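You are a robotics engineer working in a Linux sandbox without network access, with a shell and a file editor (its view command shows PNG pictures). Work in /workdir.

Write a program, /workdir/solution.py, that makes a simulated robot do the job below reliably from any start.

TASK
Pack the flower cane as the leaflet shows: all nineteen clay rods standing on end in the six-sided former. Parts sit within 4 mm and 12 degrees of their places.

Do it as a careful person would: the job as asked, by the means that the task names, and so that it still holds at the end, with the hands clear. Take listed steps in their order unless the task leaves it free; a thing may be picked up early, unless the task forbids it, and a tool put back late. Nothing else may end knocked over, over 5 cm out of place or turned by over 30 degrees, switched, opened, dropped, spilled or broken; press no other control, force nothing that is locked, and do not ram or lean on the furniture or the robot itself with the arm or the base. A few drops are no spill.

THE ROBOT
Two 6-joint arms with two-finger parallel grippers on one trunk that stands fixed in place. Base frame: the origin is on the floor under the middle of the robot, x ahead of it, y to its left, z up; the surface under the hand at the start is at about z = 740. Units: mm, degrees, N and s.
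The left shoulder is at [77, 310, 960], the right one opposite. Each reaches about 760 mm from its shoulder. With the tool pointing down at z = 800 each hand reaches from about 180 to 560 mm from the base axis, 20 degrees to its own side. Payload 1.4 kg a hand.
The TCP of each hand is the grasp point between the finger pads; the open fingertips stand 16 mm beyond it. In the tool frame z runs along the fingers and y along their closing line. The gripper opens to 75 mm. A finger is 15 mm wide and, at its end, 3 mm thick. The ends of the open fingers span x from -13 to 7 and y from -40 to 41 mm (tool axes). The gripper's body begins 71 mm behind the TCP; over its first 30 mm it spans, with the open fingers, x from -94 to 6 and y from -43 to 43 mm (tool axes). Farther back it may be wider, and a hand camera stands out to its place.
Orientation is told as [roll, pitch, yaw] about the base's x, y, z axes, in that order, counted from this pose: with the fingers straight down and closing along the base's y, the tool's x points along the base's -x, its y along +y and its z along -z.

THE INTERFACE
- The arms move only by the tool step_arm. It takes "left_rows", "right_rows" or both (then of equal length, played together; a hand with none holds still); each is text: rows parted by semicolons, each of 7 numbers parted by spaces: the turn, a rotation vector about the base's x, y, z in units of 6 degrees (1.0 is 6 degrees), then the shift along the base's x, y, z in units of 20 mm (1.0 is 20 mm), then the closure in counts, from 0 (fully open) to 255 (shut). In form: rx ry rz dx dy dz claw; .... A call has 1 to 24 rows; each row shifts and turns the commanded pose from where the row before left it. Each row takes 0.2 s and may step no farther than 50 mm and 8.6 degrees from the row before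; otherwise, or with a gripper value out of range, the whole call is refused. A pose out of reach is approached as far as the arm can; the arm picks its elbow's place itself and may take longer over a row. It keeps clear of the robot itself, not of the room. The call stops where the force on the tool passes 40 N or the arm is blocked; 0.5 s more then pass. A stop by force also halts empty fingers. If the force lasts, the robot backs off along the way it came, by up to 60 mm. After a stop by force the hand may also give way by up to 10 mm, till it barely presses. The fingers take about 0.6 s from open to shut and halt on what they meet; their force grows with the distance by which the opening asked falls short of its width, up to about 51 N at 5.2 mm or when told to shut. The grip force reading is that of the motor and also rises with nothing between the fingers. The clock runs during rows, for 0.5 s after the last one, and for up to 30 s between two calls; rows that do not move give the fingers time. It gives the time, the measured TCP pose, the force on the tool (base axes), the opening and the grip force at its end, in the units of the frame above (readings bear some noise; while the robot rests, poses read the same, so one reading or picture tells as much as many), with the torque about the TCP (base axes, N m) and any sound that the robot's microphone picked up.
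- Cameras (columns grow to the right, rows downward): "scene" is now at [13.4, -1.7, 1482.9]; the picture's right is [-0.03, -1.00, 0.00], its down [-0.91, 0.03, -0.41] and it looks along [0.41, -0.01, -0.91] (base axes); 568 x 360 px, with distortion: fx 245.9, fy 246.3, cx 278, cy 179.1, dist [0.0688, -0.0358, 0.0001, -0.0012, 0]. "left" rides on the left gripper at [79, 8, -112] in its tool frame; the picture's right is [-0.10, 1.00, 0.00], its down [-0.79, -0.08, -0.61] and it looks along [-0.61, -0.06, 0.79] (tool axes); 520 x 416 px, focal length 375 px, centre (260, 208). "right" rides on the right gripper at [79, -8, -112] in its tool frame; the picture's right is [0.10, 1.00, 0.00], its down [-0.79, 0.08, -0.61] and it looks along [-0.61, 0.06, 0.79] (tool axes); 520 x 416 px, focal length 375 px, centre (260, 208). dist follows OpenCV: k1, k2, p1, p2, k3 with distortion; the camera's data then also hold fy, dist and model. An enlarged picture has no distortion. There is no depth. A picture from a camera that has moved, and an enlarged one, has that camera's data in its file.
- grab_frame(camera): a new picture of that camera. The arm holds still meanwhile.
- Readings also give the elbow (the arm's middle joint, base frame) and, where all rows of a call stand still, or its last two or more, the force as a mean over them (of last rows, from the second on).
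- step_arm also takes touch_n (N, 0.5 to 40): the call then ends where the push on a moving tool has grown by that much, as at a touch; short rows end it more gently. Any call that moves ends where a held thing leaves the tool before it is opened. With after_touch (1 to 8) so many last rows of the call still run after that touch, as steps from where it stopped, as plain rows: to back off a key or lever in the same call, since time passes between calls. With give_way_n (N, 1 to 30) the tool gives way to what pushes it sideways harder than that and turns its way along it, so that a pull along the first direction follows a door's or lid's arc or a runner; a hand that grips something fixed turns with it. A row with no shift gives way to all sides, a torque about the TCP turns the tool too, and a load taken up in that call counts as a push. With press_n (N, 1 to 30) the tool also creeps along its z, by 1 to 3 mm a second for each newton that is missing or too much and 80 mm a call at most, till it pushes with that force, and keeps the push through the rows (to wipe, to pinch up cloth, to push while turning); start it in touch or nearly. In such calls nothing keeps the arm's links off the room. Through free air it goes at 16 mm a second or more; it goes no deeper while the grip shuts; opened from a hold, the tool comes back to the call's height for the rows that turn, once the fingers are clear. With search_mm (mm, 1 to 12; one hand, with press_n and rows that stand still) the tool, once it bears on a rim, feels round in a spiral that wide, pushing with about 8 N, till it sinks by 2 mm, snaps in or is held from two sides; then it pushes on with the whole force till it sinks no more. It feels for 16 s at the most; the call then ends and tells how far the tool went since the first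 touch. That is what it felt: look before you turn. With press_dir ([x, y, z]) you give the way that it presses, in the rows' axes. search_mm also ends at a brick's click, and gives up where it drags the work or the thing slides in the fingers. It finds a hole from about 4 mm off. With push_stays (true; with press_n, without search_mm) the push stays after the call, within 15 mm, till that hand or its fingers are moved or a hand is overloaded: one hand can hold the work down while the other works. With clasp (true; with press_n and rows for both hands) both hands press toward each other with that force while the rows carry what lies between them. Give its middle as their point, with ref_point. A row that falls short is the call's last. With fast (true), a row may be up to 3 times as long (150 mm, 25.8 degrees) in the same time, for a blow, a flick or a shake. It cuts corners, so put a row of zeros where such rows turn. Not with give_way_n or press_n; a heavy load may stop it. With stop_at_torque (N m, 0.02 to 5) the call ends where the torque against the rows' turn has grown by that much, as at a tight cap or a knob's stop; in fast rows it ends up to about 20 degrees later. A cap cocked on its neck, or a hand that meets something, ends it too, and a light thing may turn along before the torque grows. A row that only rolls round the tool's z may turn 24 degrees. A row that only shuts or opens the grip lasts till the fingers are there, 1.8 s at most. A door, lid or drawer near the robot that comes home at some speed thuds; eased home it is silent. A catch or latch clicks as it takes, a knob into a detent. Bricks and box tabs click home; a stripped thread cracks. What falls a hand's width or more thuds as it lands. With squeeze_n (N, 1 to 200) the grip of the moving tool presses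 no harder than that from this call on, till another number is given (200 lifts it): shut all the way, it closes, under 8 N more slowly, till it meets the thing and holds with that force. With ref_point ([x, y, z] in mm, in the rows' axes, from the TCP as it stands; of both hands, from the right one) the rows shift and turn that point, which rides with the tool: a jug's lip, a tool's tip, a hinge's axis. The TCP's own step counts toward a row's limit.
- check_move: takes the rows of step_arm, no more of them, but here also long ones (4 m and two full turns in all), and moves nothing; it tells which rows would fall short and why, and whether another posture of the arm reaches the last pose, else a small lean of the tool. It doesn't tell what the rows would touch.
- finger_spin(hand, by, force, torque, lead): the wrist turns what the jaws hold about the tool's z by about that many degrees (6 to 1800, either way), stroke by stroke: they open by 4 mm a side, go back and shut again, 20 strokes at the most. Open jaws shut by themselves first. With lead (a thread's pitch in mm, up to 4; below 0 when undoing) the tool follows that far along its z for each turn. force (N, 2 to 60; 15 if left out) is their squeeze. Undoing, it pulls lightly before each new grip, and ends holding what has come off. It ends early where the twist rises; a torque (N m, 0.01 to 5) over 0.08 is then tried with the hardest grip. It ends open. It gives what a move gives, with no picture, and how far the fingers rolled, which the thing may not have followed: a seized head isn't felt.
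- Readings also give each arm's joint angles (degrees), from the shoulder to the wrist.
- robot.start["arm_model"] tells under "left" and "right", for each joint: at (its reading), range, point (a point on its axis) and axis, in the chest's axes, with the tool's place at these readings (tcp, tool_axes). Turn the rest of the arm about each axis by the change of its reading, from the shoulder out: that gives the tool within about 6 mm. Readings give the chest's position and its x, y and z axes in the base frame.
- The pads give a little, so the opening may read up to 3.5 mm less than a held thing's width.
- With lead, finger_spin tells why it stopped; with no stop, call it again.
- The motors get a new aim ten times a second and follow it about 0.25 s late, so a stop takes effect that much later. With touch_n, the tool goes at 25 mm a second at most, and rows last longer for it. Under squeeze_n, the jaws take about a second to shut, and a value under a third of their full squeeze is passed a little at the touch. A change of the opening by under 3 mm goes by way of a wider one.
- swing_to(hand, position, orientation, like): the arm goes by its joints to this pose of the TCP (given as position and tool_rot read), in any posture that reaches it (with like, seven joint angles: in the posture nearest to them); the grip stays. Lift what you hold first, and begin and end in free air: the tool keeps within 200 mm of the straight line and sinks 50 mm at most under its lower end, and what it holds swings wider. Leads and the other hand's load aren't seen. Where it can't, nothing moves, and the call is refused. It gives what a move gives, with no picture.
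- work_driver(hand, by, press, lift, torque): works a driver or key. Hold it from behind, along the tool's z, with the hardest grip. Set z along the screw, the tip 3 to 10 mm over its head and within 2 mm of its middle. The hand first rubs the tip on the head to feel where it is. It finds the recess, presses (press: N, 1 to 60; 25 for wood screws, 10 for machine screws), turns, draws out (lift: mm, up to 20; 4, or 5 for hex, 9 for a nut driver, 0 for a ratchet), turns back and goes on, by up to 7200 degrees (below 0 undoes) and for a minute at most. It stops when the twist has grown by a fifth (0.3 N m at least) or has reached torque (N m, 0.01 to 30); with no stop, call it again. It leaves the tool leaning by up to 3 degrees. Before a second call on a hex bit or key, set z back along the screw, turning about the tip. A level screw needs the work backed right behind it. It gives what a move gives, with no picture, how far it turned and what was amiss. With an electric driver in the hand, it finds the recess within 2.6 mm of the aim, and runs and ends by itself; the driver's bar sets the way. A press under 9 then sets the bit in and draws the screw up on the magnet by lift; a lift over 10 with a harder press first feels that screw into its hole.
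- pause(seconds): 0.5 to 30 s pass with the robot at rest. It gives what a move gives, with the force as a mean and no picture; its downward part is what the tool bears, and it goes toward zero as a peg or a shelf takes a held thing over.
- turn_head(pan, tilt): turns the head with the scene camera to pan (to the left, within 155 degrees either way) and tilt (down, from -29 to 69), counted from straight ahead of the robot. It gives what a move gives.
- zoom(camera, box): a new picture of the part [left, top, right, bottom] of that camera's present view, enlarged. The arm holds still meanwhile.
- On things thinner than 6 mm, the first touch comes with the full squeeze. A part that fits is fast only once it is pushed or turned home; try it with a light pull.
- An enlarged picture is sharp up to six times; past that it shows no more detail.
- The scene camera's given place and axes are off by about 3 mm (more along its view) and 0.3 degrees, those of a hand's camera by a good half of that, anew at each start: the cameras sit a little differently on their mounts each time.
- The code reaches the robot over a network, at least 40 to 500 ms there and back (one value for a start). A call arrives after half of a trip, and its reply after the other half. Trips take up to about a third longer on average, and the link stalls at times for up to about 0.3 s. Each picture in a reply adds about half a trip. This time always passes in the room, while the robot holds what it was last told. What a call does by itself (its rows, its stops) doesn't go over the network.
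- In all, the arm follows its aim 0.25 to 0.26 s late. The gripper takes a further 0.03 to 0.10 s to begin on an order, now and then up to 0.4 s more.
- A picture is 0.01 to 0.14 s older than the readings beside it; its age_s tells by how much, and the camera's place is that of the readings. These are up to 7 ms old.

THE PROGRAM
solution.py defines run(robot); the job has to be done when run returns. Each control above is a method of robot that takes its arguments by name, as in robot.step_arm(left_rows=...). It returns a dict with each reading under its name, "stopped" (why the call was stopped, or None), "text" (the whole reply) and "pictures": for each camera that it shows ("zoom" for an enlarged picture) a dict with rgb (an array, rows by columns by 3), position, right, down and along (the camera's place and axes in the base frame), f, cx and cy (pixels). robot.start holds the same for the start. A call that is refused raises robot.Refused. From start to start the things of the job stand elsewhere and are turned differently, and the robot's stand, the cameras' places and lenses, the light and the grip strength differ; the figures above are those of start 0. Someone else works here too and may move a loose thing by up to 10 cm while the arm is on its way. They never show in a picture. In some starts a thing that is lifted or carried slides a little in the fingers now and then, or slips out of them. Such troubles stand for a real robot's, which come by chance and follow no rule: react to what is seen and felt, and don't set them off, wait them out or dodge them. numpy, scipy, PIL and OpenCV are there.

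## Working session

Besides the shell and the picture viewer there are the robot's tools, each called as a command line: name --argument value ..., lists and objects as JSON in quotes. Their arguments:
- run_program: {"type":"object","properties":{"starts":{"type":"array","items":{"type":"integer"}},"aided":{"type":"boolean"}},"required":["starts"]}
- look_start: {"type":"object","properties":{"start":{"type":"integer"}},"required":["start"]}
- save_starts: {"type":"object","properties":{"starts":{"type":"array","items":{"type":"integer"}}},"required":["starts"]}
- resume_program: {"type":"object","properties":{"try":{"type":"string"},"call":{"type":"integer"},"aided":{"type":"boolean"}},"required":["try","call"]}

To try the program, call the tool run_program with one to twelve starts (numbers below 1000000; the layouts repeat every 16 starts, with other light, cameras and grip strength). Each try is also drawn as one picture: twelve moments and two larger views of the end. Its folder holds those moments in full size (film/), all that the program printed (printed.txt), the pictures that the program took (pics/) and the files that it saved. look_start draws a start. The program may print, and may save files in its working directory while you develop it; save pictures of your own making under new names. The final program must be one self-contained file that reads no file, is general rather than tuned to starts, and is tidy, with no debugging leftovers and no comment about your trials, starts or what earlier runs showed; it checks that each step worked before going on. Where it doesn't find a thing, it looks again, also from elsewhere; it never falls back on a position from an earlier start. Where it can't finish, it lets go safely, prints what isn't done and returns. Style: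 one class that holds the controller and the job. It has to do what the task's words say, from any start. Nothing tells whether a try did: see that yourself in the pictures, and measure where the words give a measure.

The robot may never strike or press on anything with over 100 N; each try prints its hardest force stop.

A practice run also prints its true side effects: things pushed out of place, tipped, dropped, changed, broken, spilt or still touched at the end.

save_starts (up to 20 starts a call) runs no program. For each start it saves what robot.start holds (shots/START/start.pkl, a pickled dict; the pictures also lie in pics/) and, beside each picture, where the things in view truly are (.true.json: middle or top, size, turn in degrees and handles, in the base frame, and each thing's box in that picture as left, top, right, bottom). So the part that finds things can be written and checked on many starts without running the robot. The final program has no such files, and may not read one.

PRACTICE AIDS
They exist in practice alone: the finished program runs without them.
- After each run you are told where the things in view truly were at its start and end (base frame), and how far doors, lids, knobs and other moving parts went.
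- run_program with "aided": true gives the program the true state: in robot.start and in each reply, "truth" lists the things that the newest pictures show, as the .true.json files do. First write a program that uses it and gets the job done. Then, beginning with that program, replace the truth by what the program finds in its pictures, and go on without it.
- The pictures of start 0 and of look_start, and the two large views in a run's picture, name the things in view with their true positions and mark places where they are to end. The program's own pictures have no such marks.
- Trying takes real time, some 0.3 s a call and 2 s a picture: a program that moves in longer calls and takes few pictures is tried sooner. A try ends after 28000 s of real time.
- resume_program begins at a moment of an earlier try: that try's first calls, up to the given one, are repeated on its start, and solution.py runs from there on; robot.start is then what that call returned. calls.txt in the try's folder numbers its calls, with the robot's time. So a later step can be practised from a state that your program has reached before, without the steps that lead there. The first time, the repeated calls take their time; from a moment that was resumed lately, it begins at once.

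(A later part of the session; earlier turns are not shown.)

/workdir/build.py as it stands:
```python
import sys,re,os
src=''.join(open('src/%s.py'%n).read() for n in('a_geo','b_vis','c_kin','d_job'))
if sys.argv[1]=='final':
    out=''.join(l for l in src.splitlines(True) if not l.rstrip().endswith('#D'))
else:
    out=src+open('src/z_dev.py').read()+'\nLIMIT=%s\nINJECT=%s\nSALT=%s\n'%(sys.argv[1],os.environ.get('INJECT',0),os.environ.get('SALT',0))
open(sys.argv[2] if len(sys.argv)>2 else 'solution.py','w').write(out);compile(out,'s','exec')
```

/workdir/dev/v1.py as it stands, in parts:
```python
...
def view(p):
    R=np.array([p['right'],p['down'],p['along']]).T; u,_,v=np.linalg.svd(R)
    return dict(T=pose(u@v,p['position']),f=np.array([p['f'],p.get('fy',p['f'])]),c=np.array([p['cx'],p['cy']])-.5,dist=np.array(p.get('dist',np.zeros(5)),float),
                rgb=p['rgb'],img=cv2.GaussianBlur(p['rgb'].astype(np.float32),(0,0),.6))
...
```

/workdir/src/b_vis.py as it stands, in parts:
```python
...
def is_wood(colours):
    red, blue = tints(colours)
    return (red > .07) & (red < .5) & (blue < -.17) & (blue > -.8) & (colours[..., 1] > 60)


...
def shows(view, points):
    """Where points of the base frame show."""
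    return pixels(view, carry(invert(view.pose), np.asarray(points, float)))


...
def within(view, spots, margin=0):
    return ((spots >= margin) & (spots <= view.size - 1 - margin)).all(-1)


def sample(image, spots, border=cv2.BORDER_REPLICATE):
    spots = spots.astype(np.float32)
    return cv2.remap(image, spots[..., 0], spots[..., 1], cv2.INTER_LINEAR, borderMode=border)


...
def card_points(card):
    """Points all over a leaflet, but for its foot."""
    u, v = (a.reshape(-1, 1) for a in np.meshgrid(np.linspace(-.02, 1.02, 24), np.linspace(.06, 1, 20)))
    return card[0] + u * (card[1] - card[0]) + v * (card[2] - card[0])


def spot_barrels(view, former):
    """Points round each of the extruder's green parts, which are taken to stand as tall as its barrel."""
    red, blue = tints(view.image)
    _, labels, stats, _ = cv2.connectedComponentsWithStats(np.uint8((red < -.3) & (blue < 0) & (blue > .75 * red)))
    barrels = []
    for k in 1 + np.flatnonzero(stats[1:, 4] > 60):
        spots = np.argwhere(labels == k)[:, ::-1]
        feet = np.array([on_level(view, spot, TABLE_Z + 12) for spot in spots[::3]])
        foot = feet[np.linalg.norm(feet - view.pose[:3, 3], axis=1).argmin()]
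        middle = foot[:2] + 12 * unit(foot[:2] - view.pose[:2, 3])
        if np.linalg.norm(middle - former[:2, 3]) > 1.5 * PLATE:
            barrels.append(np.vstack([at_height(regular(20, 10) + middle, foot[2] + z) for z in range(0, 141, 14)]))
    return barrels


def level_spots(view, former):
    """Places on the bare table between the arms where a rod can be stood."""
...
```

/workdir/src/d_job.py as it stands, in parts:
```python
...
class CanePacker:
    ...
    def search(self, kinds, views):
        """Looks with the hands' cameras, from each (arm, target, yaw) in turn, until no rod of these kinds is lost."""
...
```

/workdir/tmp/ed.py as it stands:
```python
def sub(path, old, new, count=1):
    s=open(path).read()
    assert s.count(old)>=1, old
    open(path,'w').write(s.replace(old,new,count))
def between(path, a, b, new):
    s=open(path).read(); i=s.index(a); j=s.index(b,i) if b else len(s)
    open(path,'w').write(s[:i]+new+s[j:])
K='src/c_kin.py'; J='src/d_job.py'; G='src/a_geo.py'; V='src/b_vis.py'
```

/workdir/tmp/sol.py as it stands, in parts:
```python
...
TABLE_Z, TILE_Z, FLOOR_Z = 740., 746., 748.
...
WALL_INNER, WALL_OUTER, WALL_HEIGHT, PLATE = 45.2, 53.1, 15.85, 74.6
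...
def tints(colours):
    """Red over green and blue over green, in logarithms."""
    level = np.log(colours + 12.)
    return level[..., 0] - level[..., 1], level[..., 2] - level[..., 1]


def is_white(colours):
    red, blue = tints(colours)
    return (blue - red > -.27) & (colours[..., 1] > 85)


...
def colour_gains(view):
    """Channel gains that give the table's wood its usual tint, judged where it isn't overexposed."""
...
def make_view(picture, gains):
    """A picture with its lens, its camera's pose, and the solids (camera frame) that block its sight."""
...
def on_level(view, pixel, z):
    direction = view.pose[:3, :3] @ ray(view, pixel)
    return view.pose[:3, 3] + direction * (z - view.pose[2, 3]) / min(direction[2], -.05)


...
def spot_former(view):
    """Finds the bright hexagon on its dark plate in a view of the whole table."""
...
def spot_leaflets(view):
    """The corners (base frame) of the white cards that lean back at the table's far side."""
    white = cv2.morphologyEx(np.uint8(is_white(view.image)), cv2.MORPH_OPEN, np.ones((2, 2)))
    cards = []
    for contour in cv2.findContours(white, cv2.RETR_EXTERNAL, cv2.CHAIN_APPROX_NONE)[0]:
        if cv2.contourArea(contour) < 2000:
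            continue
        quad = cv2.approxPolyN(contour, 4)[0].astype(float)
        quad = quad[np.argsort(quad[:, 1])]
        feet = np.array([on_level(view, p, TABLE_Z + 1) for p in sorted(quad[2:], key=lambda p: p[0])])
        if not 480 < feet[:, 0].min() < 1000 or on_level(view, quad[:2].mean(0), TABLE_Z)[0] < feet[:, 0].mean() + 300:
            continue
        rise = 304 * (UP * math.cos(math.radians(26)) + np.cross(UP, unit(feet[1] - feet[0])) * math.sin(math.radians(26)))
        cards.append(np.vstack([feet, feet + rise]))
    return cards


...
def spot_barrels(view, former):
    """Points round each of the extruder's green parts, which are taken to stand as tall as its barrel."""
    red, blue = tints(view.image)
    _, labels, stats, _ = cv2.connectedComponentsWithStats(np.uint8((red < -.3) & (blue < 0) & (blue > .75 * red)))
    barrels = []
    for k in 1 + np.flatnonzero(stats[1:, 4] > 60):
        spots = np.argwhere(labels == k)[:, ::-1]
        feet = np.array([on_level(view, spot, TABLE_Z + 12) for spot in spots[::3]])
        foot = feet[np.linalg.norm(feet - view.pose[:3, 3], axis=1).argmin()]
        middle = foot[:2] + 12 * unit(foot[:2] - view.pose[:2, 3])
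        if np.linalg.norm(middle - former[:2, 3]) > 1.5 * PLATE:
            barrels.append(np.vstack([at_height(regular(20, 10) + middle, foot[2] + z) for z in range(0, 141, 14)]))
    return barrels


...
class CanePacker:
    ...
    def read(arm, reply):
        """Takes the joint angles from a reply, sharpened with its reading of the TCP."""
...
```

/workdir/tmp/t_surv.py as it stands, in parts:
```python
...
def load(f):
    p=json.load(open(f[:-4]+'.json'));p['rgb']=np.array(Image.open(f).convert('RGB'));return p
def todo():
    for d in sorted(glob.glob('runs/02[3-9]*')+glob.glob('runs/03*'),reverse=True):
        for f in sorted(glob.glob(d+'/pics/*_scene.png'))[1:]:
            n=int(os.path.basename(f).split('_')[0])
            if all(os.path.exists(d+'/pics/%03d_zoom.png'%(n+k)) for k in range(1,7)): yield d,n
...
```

View /workdir/tmp/a.png

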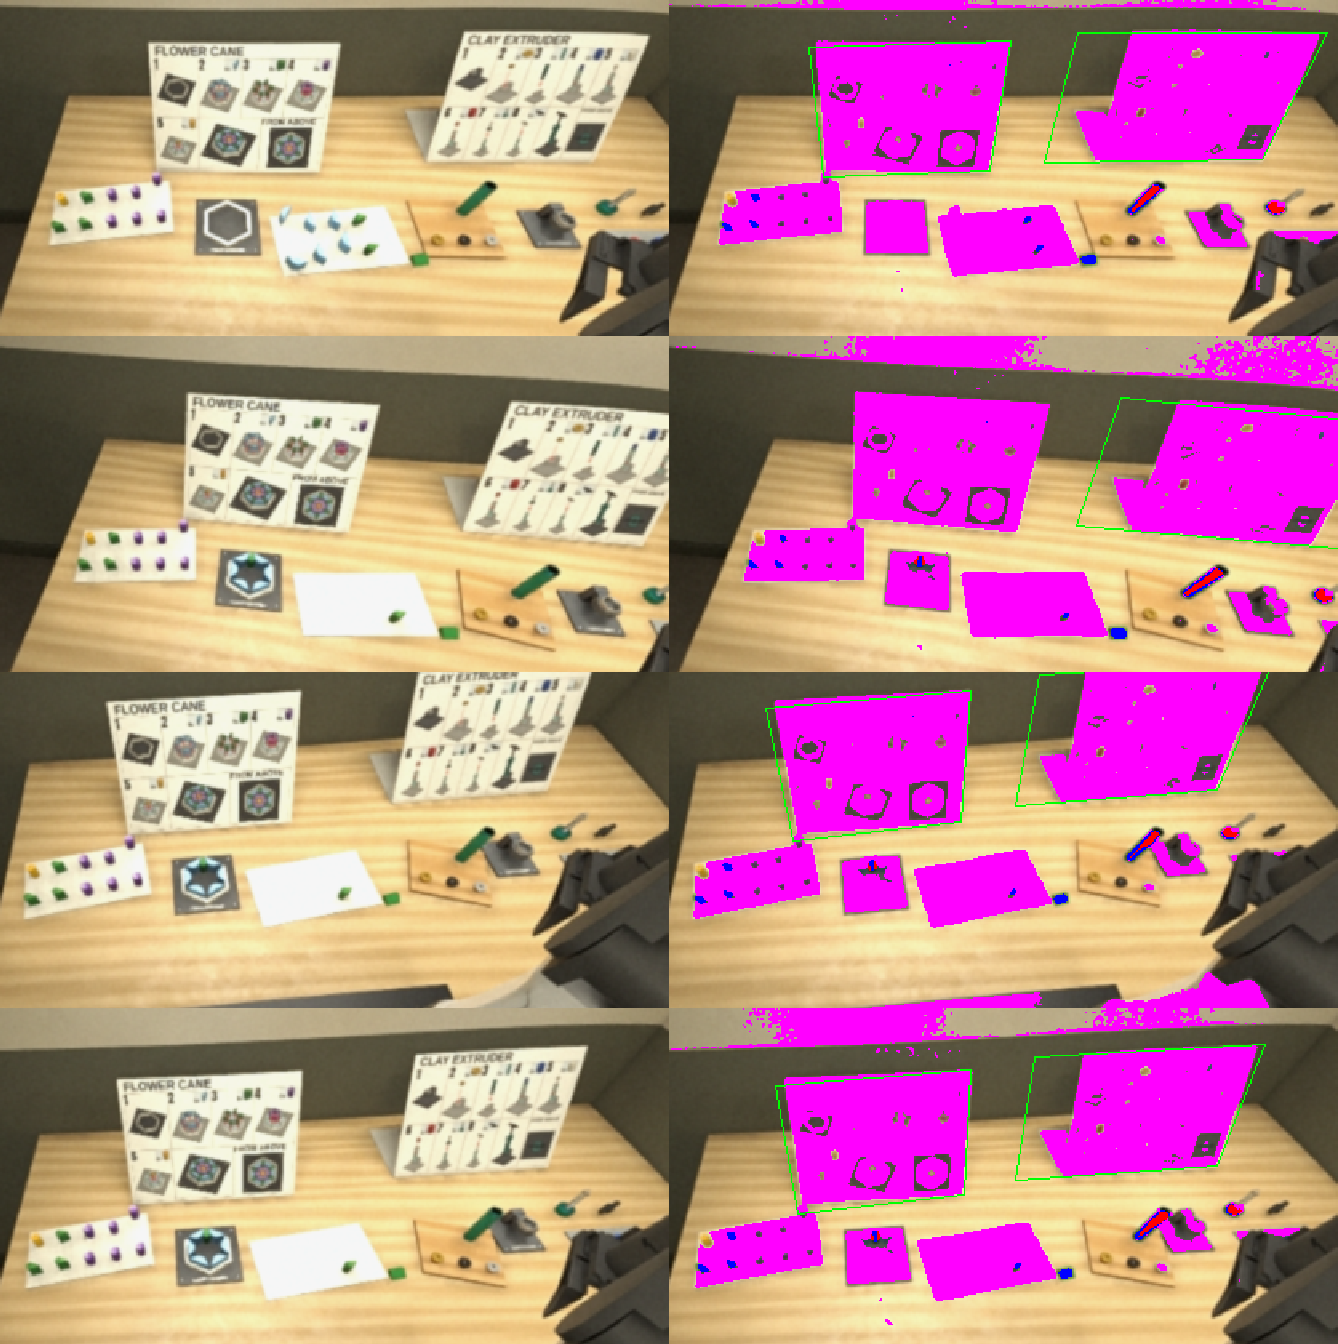

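```bash
cd /workdir && cat > tmp/t_cards.py <<'E'
exec(open('tmp/t_surv.py').read().split('def one')[0])
import pickle
res={}
L=[(d,n) for d,n in todo()]+[(d,int(os.path.basename(sorted(glob.glob(d+'/pics/*_scene.png'))[1]).split('_')[0])) for d in glob.glob('runs/01[01]*')]
for d,n in L:
    P=load(d+'/pics/%03d_scene.png'%n);v=make_view(P,colour_gains(make_view(P,np.ones(3))))
    F=spot_former(v)[1] if n<15 else None
    r,b=tints(v.image);cnt,lab,st,mid=cv2.connectedComponentsWithStats(np.uint8((r<-.3)&(b<0)))
    res[d,n]=(sorted(spot_leaflets(v),key=lambda c:-c[0,1]),[(st[k,4],on_level(v,mid[k],760)[:2],np.median(b[lab==k]/r[lab==k])) for k in range(1,cnt) if st[k,4]>50])
pickle.dump(res,open(sys.argv[1],'wb'))
E
python tmp/t_cards.py tmp/cards_old.pkl
python - <<'E'
exec(open('/workdir/tmp/ed.py').read())
sub(V,'''    white = cv2.morphologyEx(np.uint8(is_white(view.image)), cv2.MORPH_OPEN, np.ones((2, 2)))
    cards = []
    for contour in cv2.findContours(white, cv2.RETR_EXTERNAL, cv2.CHAIN_APPROX_NONE)[0]:
''','''    def outlines(mask, width):
        return cv2.findContours(cv2.morphologyEx(mask, cv2.MORPH_OPEN, np.ones((width, width))),
                                cv2.RETR_EXTERNAL, cv2.CHAIN_APPROX_NONE)[0]

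    white, cards = np.uint8(is_white(view.image)), []
    for contour in outlines(cv2.drawContours(0 * white, outlines(white, 2), -1, 1, cv2.FILLED), 11):
''')
sub(V,'''    _, labels, stats, _ = cv2.connectedComponentsWithStats(np.uint8((red < -.3) & (blue < 0) & (blue > .75 * red)))
''','''    _, labels, stats, _ = cv2.connectedComponentsWithStats(np.uint8((red < -.3) & (blue < 0)))
''')
sub(V,'''        if np.linalg.norm(middle - former[:2, 3]) > 1.5 * PLATE:
''','''        bluer_than_leaves = np.median((blue - .9 * red)[labels == k]) > 0
        if bluer_than_leaves and np.linalg.norm(middle - former[:2, 3]) > 1.5 * PLATE:
''')
E
python build.py 19 tmp/sol.py; python tmp/t_cards.py tmp/cards_new.pkl; python - <<'E'
import pickle,numpy as np
np.set_printoptions(precision=0,suppress=True,linewidth=200)
a=pickle.load(open('/workdir/tmp/cards_old.pkl','rb'));b=pickle.load(open('/workdir/tmp/cards_new.pkl','rb'))
D=[]
for k in a:
    if len(a[k][0])!=2 or len(b[k][0])!=2: print(k,len(a[k][0]),len(b[k][0]));continue
    d=[np.abs(x-y)[:2].max() for x,y in zip(a[k][0],b[k][0])];D.append(d)
    if d[0]>8: print(k,a[k][0][0][:2,:2].ravel(),b[k][0][0][:2,:2].ravel())
print(np.percentile(D,[50,90,100],axis=0))
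w=[np.linalg.norm(v[0][0][0]-v[0][0][1]) for v in b.values()];print('width',np.percentile(w,[0,5,50,95,100]))
B=np.array([(n,*p,r) for v in b.values() for n,p,r in v[1]]);np.set_printoptions(precision=2)
bar=(B[:,2]<-500)&(B[:,1]>500);print('extruder ratio',np.percentile(B[bar,3],[0,50,95,100]),'other',np.sort(B[~bar,3])[:30]);print(B[~bar][np.argsort(B[~bar,3])[:12]])
print('barrel area',np.sort([max([n for n,p,r in v[1] if r<.9]+[0]) for v in b.values()])[:10])
E
```

```text
('runs/027_start225', 7) [ 598.  129.  618. -297.] [ 618.  118.  618. -297.]
('runs/027_start225', 316) 1 2
('runs/027_start225', 333) [ 596.  133.  614. -296.] [ 615.  121.  614. -296.]
('runs/027_start225', 350) [ 593.  132.  617. -296.] [ 617.  121.  612. -295.]
('runs/026_start209', 538) [ 613.  132.  627. -298.] [ 628.  125.  627. -298.]
('runs/026_start209', 704) [ 614.  130.  624. -294.] [ 625.  124.  624. -294.]
('runs/024_start220', 100) [ 669.   98.  702. -317.] [ 669.   98.  712. -322.]
('runs/024_start216', 629) [696. 369. 712. -49.] [696. 369. 711. -57.]
('runs/024_start209', 8) [ 613.  133.  627. -296.] [ 627.  126.  627. -296.]
('runs/024_start209', 75) [ 613.  133.  623. -294.] [ 624.  127.  623. -294.]
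('runs/024_start209', 310) [ 616.  132.  625. -296.] [ 625.  124.  621. -295.]
('runs/024_start209', 528) [ 611.  132.  628. -296.] [ 622.  122.  623. -296.]
('runs/024_start209', 545) [ 614.  133.  623. -296.] [ 624.  126.  623. -296.]
('runs/024_start209', 562) [ 612.  134.  622. -294.] [ 622.  127.  622. -294.]
('runs/024_start209', 579) [ 615.  135.  624. -293.] [ 624.  127.  624. -293.]
('runs/024_start209', 595) [ 614.  133.  622. -294.] [ 623.  126.  622. -294.]
('runs/024_start209', 612) [ 611.  133.  623. -295.] [ 626.  123.  623. -295.]
('runs/024_start209', 629) [ 613.  134.  623. -295.] [ 628.  127.  623. -295.]
('runs/024_start209', 646) [ 613.  133.  622. -295.] [ 623.  126.  622. -295.]
('runs/024_start209', 663) [ 613.  136.  622. -295.] [ 626.  124.  622. -295.]
('runs/024_start209', 680) [ 611.  136.  622. -295.] [ 625.  125.  622. -295.]
('runs/024_start209', 697) [ 612.  133.  624. -295.] [ 623.  122.  624. -295.]
('runs/024_start209', 714) [ 611.  134.  627. -295.] [ 626.  128.  627. -295.]
('runs/024_start209', 730) [ 613.  131.  624. -297.] [ 623.  124.  623. -293.]
('runs/024_start209', 747) [ 615.  131.  625. -292.] [ 624.  128.  625. -292.]
('runs/024_start209', 764) [ 614.  134.  626. -294.] [ 623.  126.  621. -293.]
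('runs/024_start209', 781) [ 615.  130.  623. -294.] [ 626.  124.  623. -294.]
('runs/024_start209', 798) [ 615.  132.  624. -297.] [ 625.  125.  624. -297.]
('runs/024_start209', 815) [ 612.  133.  622. -294.] [ 623.  127.  622. -294.]
('runs/024_start209', 832) [ 615.  132.  625. -296.] [ 624.  124.  620. -294.]
('runs/024_start209', 849) [ 612.  132.  624. -295.] [ 621.  125.  624. -295.]
('runs/024_start209', 866) [ 615.  132.  627. -296.] [ 626.  122.  622. -296.]
('runs/024_start209', 883) [ 614.  134.  624. -295.] [ 624.  127.  624. -295.]
('runs/024_start209', 900) [ 613.  130.  623. -293.] [ 623.  124.  623. -293.]
('runs/024_start209', 917) [ 615.  132.  624. -295.] [ 623.  124.  624. -295.]
('runs/024_start208', 1267) [ 696.  106.  758. -312.] [ 696.  106.  759. -304.]
('runs/024_start208', 1371) [ 694.  103.  756. -307.] [ 694.  103.  761. -316.]
('runs/024_start208', 393) [ 697.  106.  760. -305.] [ 697.  106.  759. -313.]
('runs/023_start193', 7) [ 613.  132.  629. -298.] [ 630.  120.  629. -298.]
('runs/011_start161', 5) [ 615.  135.  630. -292.] [ 635.  128.  625. -291.]
[[  0.  21.]
 [ 11. 128.]
 [ 24. 161.]]
width [412. 414. 419. 426. 429.]
extruder ratio [0.26 0.5  0.62 0.7 ] other [0.41 0.44 0.57 0.57 0.57 0.58 0.58 0.59 0.59 0.6  0.6  0.6  0.6  0.6  0.6  0.61 0.61 0.62 0.62 0.62 0.62 0.63 0.63 0.63 0.63 0.63 0.64 0.64 0.64 0.64]
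[[  57.    496.8  -918.37    0.41]
 [  62.    497.5  -919.31    0.44]
 [  82.    554.71   39.68    0.57]
 [  75.    533.9    82.11    0.57]
 [  84.    554.09   39.03    0.57]
 [  85.    554.87   40.23    0.58]
 [  85.    553.97   38.11    0.58]
 [  84.    554.38   38.95    0.59]
 [  52.    559.59   51.15    0.59]
 [  87.    554.5    38.89    0.6 ]
 [  66.    532.78   81.64    0.6 ]
 [  75.    532.02   81.97    0.6 ]]
barrel area [126 127 128 133 134 135 135 137 139 142]
```

```bash
cd /workdir && sed -i 's/np.flatnonzero(stats\[1:, 4\] > 60):/np.flatnonzero(stats[1:, 4] > 100):/' src/b_vis.py && grep -n "stats\[1:, 4\]" src/b_vis.py && python build.py 19 tmp/sol.py && cat > tmp/t_a.py <<'E'
exec(open('tmp/t_surv.py').read().split('def one')[0])
ims=[]
L=[x for x in todo() if x[1]<15 and ('027' in x[0] or '023' in x[0])][:15]+[('runs/027_start225',333)]
for d,n in L:
    P=load(d+'/pics/%03d_scene.png'%n);g=colour_gains(make_view(P,np.ones(3)));v=make_view(P,g)
    m=np.uint8(v.image).copy();F=spot_former(v)[1]
    for c in [card_points(c) for c in spot_leaflets(v)]+spot_barrels(v,F): cv2.polylines(m,[cv2.convexHull(np.int32(shows(v,c)))],True,(255,0,0))
    ims.append(m[40:250,190:])
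cv2.imwrite('tmp/a.png',np.vstack([np.hstack(ims[i:i+4]) for i in range(0,16,4)])[...,::-1])
E
python tmp/t_a.py;  python tmp/t_surv.py > tmp/surv.txt; awk '$2<15 && $4!=19' tmp/surv.txt; echo; grep -E "leaf|filler|petal|centre|bars \[\] " tmp/surv.txt; echo; grep -oE "\[[0-9]+, -?[0-9]+\]" tmp/surv.txt | tr -d '[],' | awk '$2>-480'
```

```text
379:    return [middles[k] for k in 1 + np.argsort(-stats[1:, 4]) if stats[k, 4] >= least]
389:        if count < 2 or stats[1:, 4].max() < 60:
391:        k = 1 + stats[1:, 4].argmax()
443:    for k in 1 + np.flatnonzero(stats[1:, 4] > 100):
```

View /workdir/tmp/a.png

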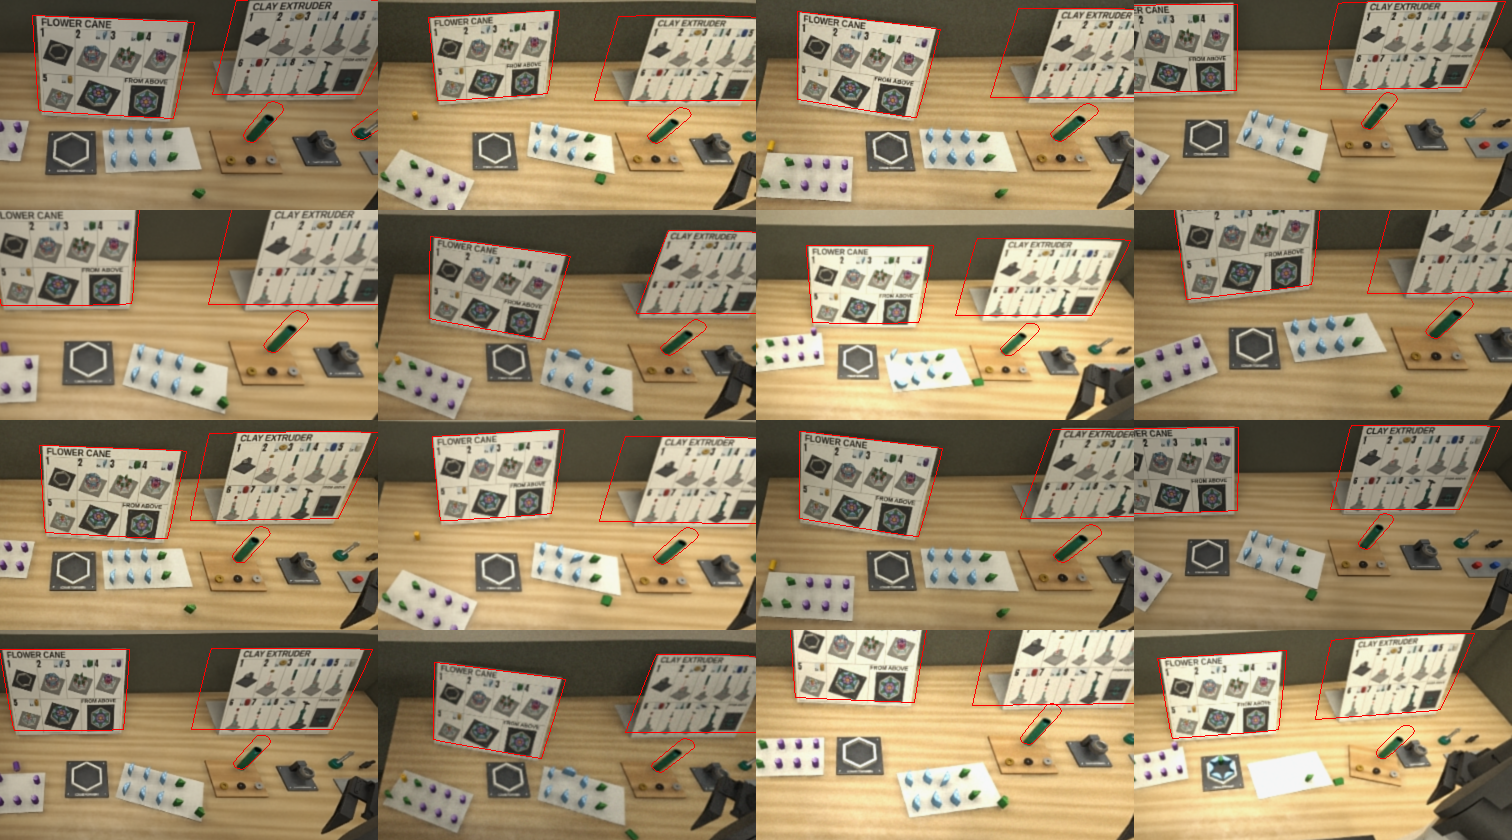

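```bash
cd /workdir && cat > tmp/t_a.py <<'E'
exec(open('tmp/t_surv.py').read().split('def todo')[0])
R=[]
for d in glob.glob('shots/*'):
    P=load(d+'/pics/000_scene.png');v=make_view(P,np.ones(3))
    spots = shows(v, np.stack(np.meshgrid(np.arange(230, 660, 3.), np.arange(-500, 500, 3.), [TABLE_Z]), -1)[:, :, 0])
    c = sample(v.image, spots)[within(v, spots, 2)];w=c[is_wood(c)]
    g=colour_gains(v);V=make_view(P,g);sc,F=spot_former(V)
    wh=V.image[:70][is_white(V.image[:70])]
    R.append((np.median(w[:,1]),int(d[6:]),(w.max(1)>243).mean(),*np.median(tints(w[w.max(1)<243]),1),*g[::2],sc,np.percentile(wh[:,1],60),len(level_spots(V,F)),len(spot_barrels(V,F))))
R=np.array(sorted(R));print(R[:6]);print(R[-6:]);print(R.min(0),R.max(0),sep='\n')
ims=[cv2.imread('shots/%d/pics/000_scene.png'%s)[:220,60:] for s in list(R[:3,1])+list(R[-3:,1])]
cv2.imwrite('tmp/a.png',np.vstack([np.hstack(ims[:3]),np.hstack(ims[3:])]))
E
python tmp/t_a.py
```

```text
[[ 118.8  1001.      0.      0.18   -0.37    0.98    1.02    0.78  132.69   57.      0.  ]
 [ 119.75 1028.      0.      0.2    -0.37    0.96    1.03    0.68  124.41   38.      0.  ]
 [ 119.84 1035.      0.      0.17   -0.36    0.99    1.02    0.82  162.87   26.      0.  ]
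 [ 124.29 1024.      0.      0.2    -0.38    0.96    1.03    0.87  162.86   50.      0.  ]
 [ 125.39 1038.      0.      0.21   -0.38    0.95    1.03    0.88  169.57   46.      1.  ]
 [ 127.17    3.      0.      0.18   -0.35    0.98    1.01    0.81  132.15   47.      0.  ]]
[[ 170.25 1009.      0.01    0.17   -0.35    0.99    1.02    0.81  211.93   47.      0.  ]
 [ 172.63    9.      0.      0.16   -0.34    1.      1.01    0.74  153.99   57.      1.  ]
 [ 175.32    2.      0.23    0.19   -0.35    0.97    1.01    0.6   233.94   28.      0.  ]
 [ 184.66 1025.      0.07    0.16   -0.34    1.      1.01    0.74  229.35   48.      0.  ]
 [ 187.1  1030.      0.34    0.21   -0.38    0.95    1.04    0.74  223.05   36.      1.  ]
 [ 189.14 1004.      0.14    0.18   -0.33    0.98    1.      0.65  212.71   27.      1.  ]]
[118.8    0.     0.     0.14  -0.43   0.93   0.97   0.54 124.41  22.     0.  ]
[ 189.14 1039.      0.34    0.25   -0.28    1.02    1.04    0.89  233.94   63.      1.  ]
```

View /workdir/tmp/a.png

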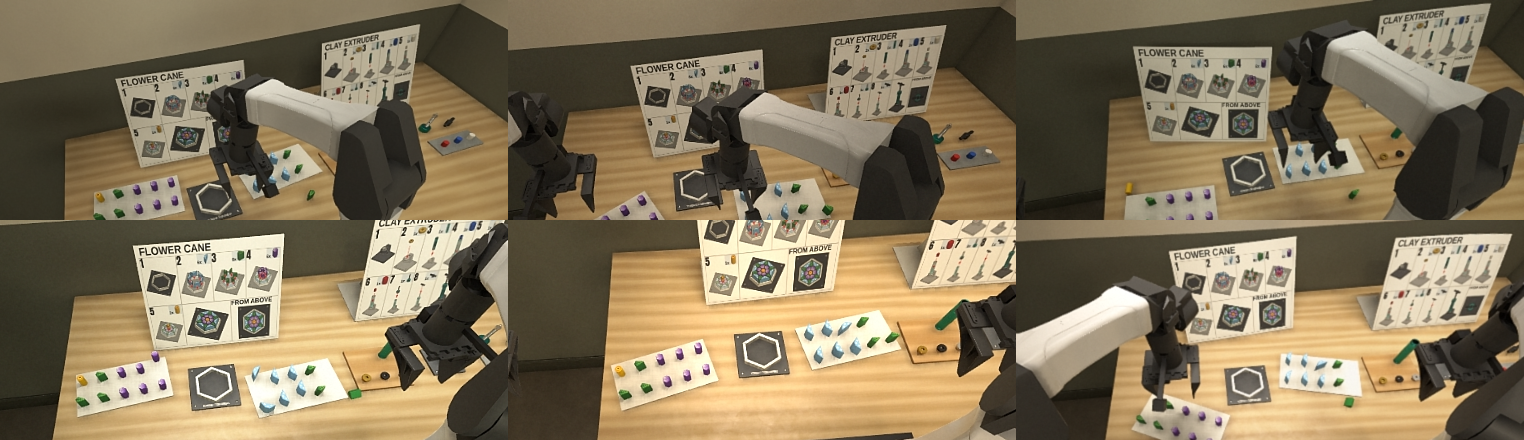

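```bash
cd /workdir && sed -i 's/(colours\[:, 1\] > 90) \& (colours.max(1) < 243)/(colours[:, 1] > 75) \& (colours.max(1) < 243)/' src/b_vis.py && python build.py final tmp/final.py && cat > tmp/lint.py <<'E'
import ast,sys,re,collections
src=open(sys.argv[1]).read();t=ast.parse(src)
names=collections.Counter(n.id for n in ast.walk(t) if isinstance(n,ast.Name) and isinstance(n.ctx,ast.Load))
attrs=collections.Counter(n.attr for n in ast.walk(t) if isinstance(n,ast.Attribute) and isinstance(n.ctx,ast.Load))
for n in t.body:
    if isinstance(n,ast.FunctionDef) and not names[n.name] and n.name!='run': print('unused function',n.name)
    if isinstance(n,ast.Assign):
        for x in ast.walk(n.targets[0]):
            if isinstance(x,ast.Name) and not names[x.id]: print('unused const',x.id)
    if isinstance(n,ast.ClassDef):
        for m in n.body:
            if isinstance(m,ast.FunctionDef) and not attrs[m.name] and m.name!='__init__': print('unused method',m.name)
for f in ast.walk(t):
    if isinstance(f,ast.FunctionDef):
        st={n.id for n in ast.walk(f) if isinstance(n,ast.Name) and isinstance(n.ctx,ast.Store)}|{a.arg for a in f.args.args}
        ld={n.id for n in ast.walk(f) if isinstance(n,ast.Name) and isinstance(n.ctx,ast.Load)}
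        u=st-ld-{'_','self'}
        if u: print('unused local',f.name,u)
kw={k.arg for n in ast.walk(t) if isinstance(n,ast.Call) and getattr(n.func,'id','') in('Record','shape') for k in n.keywords if k.arg}
kw|={n.attr for n in ast.walk(t) if isinstance(n,ast.Attribute) and isinstance(n.ctx,ast.Store)}
print('unread fields',[k for k in kw if not attrs[k]])
import builtins
glob_={n.name for n in t.body if isinstance(n,(ast.FunctionDef,ast.ClassDef))}|{x.id for n in t.body if isinstance(n,ast.Assign) for x in ast.walk(n.targets[0]) if isinstance(x,ast.Name)}|{(a.asname or a.name) for n in t.body if isinstance(n,(ast.Import,ast.ImportFrom)) for a in n.names}
def check(f,outer):
    loc=outer|{n.id for n in ast.walk(f) if isinstance(n,ast.Name) and isinstance(n.ctx,ast.Store)}|{a.arg for n in ast.walk(f) if isinstance(n,ast.arguments) for a in n.args+[x for x in(n.vararg,n.kwarg) if x]}|{n.name for n in ast.walk(f) if isinstance(n,(ast.FunctionDef,ast.ExceptHandler))}
    u={n.id for n in ast.walk(f) if isinstance(n,ast.Name)}-loc-set(dir(builtins))
    if u: print('undefined',f.name,u)
for n in t.body:
    for f in (n.body if isinstance(n,ast.ClassDef) else [n]):
        if isinstance(f,ast.FunctionDef): check(f,glob_)
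meth={m.name for n in t.body if isinstance(n,ast.ClassDef) for m in n.body if isinstance(m,ast.FunctionDef)}
print('unknown self attrs',{n.attr for n in ast.walk(t) if isinstance(n,ast.Attribute) and getattr(n.value,'id','')=='self'}-meth-kw)
L=src.splitlines();print(len(L),'lines; >120:',sum(len(l)>120 for l in L),'max',max(map(len,L)));print([i+1 for i,l in enumerate(L) if re.search(r'#D|self\.log|self\.draw|open\(|pickle',l)])
E
python tmp/lint.py tmp/final.py; awk 'length>120 {print FILENAME":"FNR": "$0}' src/a_geo.py src/b_vis.py src/c_kin.py src/d_job.py | grep -v '#D$'
```

```text
unused local insert {'drop'}
unread fields []
unknown self attrs set()
2033 lines; >120: 31 max 139
[]
src/a_geo.py:206:     skin = np.vstack([at_height(dotted(waist, 4), z) for z in (-HALF, -6, 6, HALF)] + [prism(.4 * section, -HALF, HALF)])
src/b_vis.py:23:     spots = shows(view, np.stack(np.meshgrid(np.arange(230, 660, 3.), np.arange(-500, 500, 3.), [TABLE_Z]), -1)[:, :, 0])
src/b_vis.py:152:         clay = profiles(view.clay, spots[rows], across[rows], radius + 3)[np.arange(len(rows)), :, np.int_(marks[rows, 16])]
src/b_vis.py:335:              for yaw in np.linspace(0, 180 if tilt == 90 else 360, min(1 + tilt // 3, 10 if tilt == 90 else 18), endpoint=False)
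src/b_vis.py:337:     ranked = [found for place in places for found in match_outlines(view, evidence, kind, pose(turns, place), reach)[:40]]
src/b_vis.py:359:         fits += [track(view, RODS[kind], start, firmness(1.5, [1, 1, 4] if tilt_of(start) < 4 else 5), (5, 3, 2, 2), others)
src/b_vis.py:395:         if not (150 < x < 800 and abs(y) < 750 and 200 < stats[k, 4] / scale ** 2 < 4500 and within(view, corners, 2).all()):
src/b_vis.py:427:         rise = 304 * (UP * math.cos(math.radians(26)) + np.cross(UP, unit(feet[1] - feet[0])) * math.sin(math.radians(26)))
src/c_kin.py:23: ZERO, SAG, WINDUP, BASE, MOUNT, NEARBY = slice(0, 6), slice(6, 10), slice(10, 16), slice(16, 19), slice(19, 25), slice(25, 31)
src/c_kin.py:57:     rest = [lean, elbow, pitch - lean - elbow, -np.arcsin(np.clip(M[..., 1, 2], -1, 1)), np.arctan2(M[..., 1, 0], M[..., 1, 1])]
src/c_kin.py:167:         ways = [(T[:3, :3] @ spin(2, angle)[:, 0], carry(T, np.array([x, y, 0])) + 13 * np.sign(axis[2]) * axis, depth, cost)
src/c_kin.py:170:         depth = top - (corners[:, 2] - axis[2] * body.corners[:, 2]).min() - (1. if rod.kind in ("filler", "leaf") else 2.5)
src/d_job.py:109:             rows = ";".join(" ".join(f"{v:.5f}" for v in (*step[3:] / 6, *step[:3] / 20)) + f" {arm.claw}" for step in steps)
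src/d_job.py:134:             size = max(np.linalg.norm(steps[:, :3], axis=1).max() / stride, np.linalg.norm(steps[:, 3:], axis=1).max() / 6.5)
src/d_job.py:452:         for swings, twists in (((0,), (0,)), (range(-40, 41, 8), range(-30, 31, 15)), (range(-40, 41, 16), range(0, 360, 15))):
src/d_job.py:473:         step = np.linalg.norm(np.subtract(*(shows(view, carry(P, RODS[rod.kind].corners)) for P in (fit.pose, T))), axis=1).max()
src/d_job.py:605:                 room = np.minimum(*(self.room_for(arm, poses[k], gap, without, ground) for gap in (width, width + play)))
src/d_job.py:648:         rests = [(rest, left, (0,) if stands(rod.pose) else (0, -4, 4, -8, 8)) for rest in (upright, upright @ END_OVER_END)]
src/d_job.py:659:             rests.append((resting("filler", 0), self.leaning_costs(rod, frames, 90) + more.min() + 4 * STAGING_COST, (0,)))
src/d_job.py:679:         for rest, left, lean, most in [(rest, left, lean, max(1, *leans)) for rest, left, leans in rests for lean in leans]:
src/d_job.py:682:             usable = (carry(hands, low_parts)[..., 2].min(1) > 13) & (hands[:, 2, 2] < -.5) & (np.abs(hands[:, 2, 1]) < .3)
src/d_job.py:687:                 total = strain(arm, poses) + .3 * lean_cost(poses) + costs[k] + (left + toll)[:, None] + 1.8 * (lean / most) ** 2
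src/d_job.py:705:                     costs += np.minimum(np.linalg.norm(difference(rod.pose @ grips.poses, hand)[:, 3:], axis=1) / 12, 2.5) + 2 * arm.parked
src/d_job.py:717:         return Record(arm=arm, rod=rod, grip=grips.poses[k], width=grips.widths[k], gap=grips.widths[k] + play, direct=direct)
src/d_job.py:754:         return (np.r_[-outward, outward, np.abs(rest)] / (LAST_FAULTS if self.slots[-1].rod else FAULTS[slot.kind])).max()
src/d_job.py:764:             room = np.min([self.room_for(arm, raised(poses[k], rise), gap, rod, FLOOR_Z) for gap, rise, rod in tests], 0)
src/d_job.py:803:             if plan.arm is arm and np.linalg.norm(step[:2]) < 12 and np.linalg.norm(step[3:]) < 14 and abs(arm.gap - plan.gap) < 3:
src/d_job.py:866:             aim = make_aim(place @ invert(arm.held.pose) if arm.held else place, frame, *np.multiply(bounds, 1 + .1 * turn))
src/d_job.py:942:         close across it, centred on where it belongs; or, if it stands high or that hasn't helped, they press it down."""
src/d_job.py:951:         cost, arm, goal, gap = (self.plan_tamp if (high != (slot.mends == 3) or slot.kind == "centre") else self.plan_pinch)(slot)
src/d_job.py:991:         homes = [(rod, None) for rod in self.loose] + [(slot.rod, slot) for slot in self.packed() if self.in_former(rods[0])]
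```

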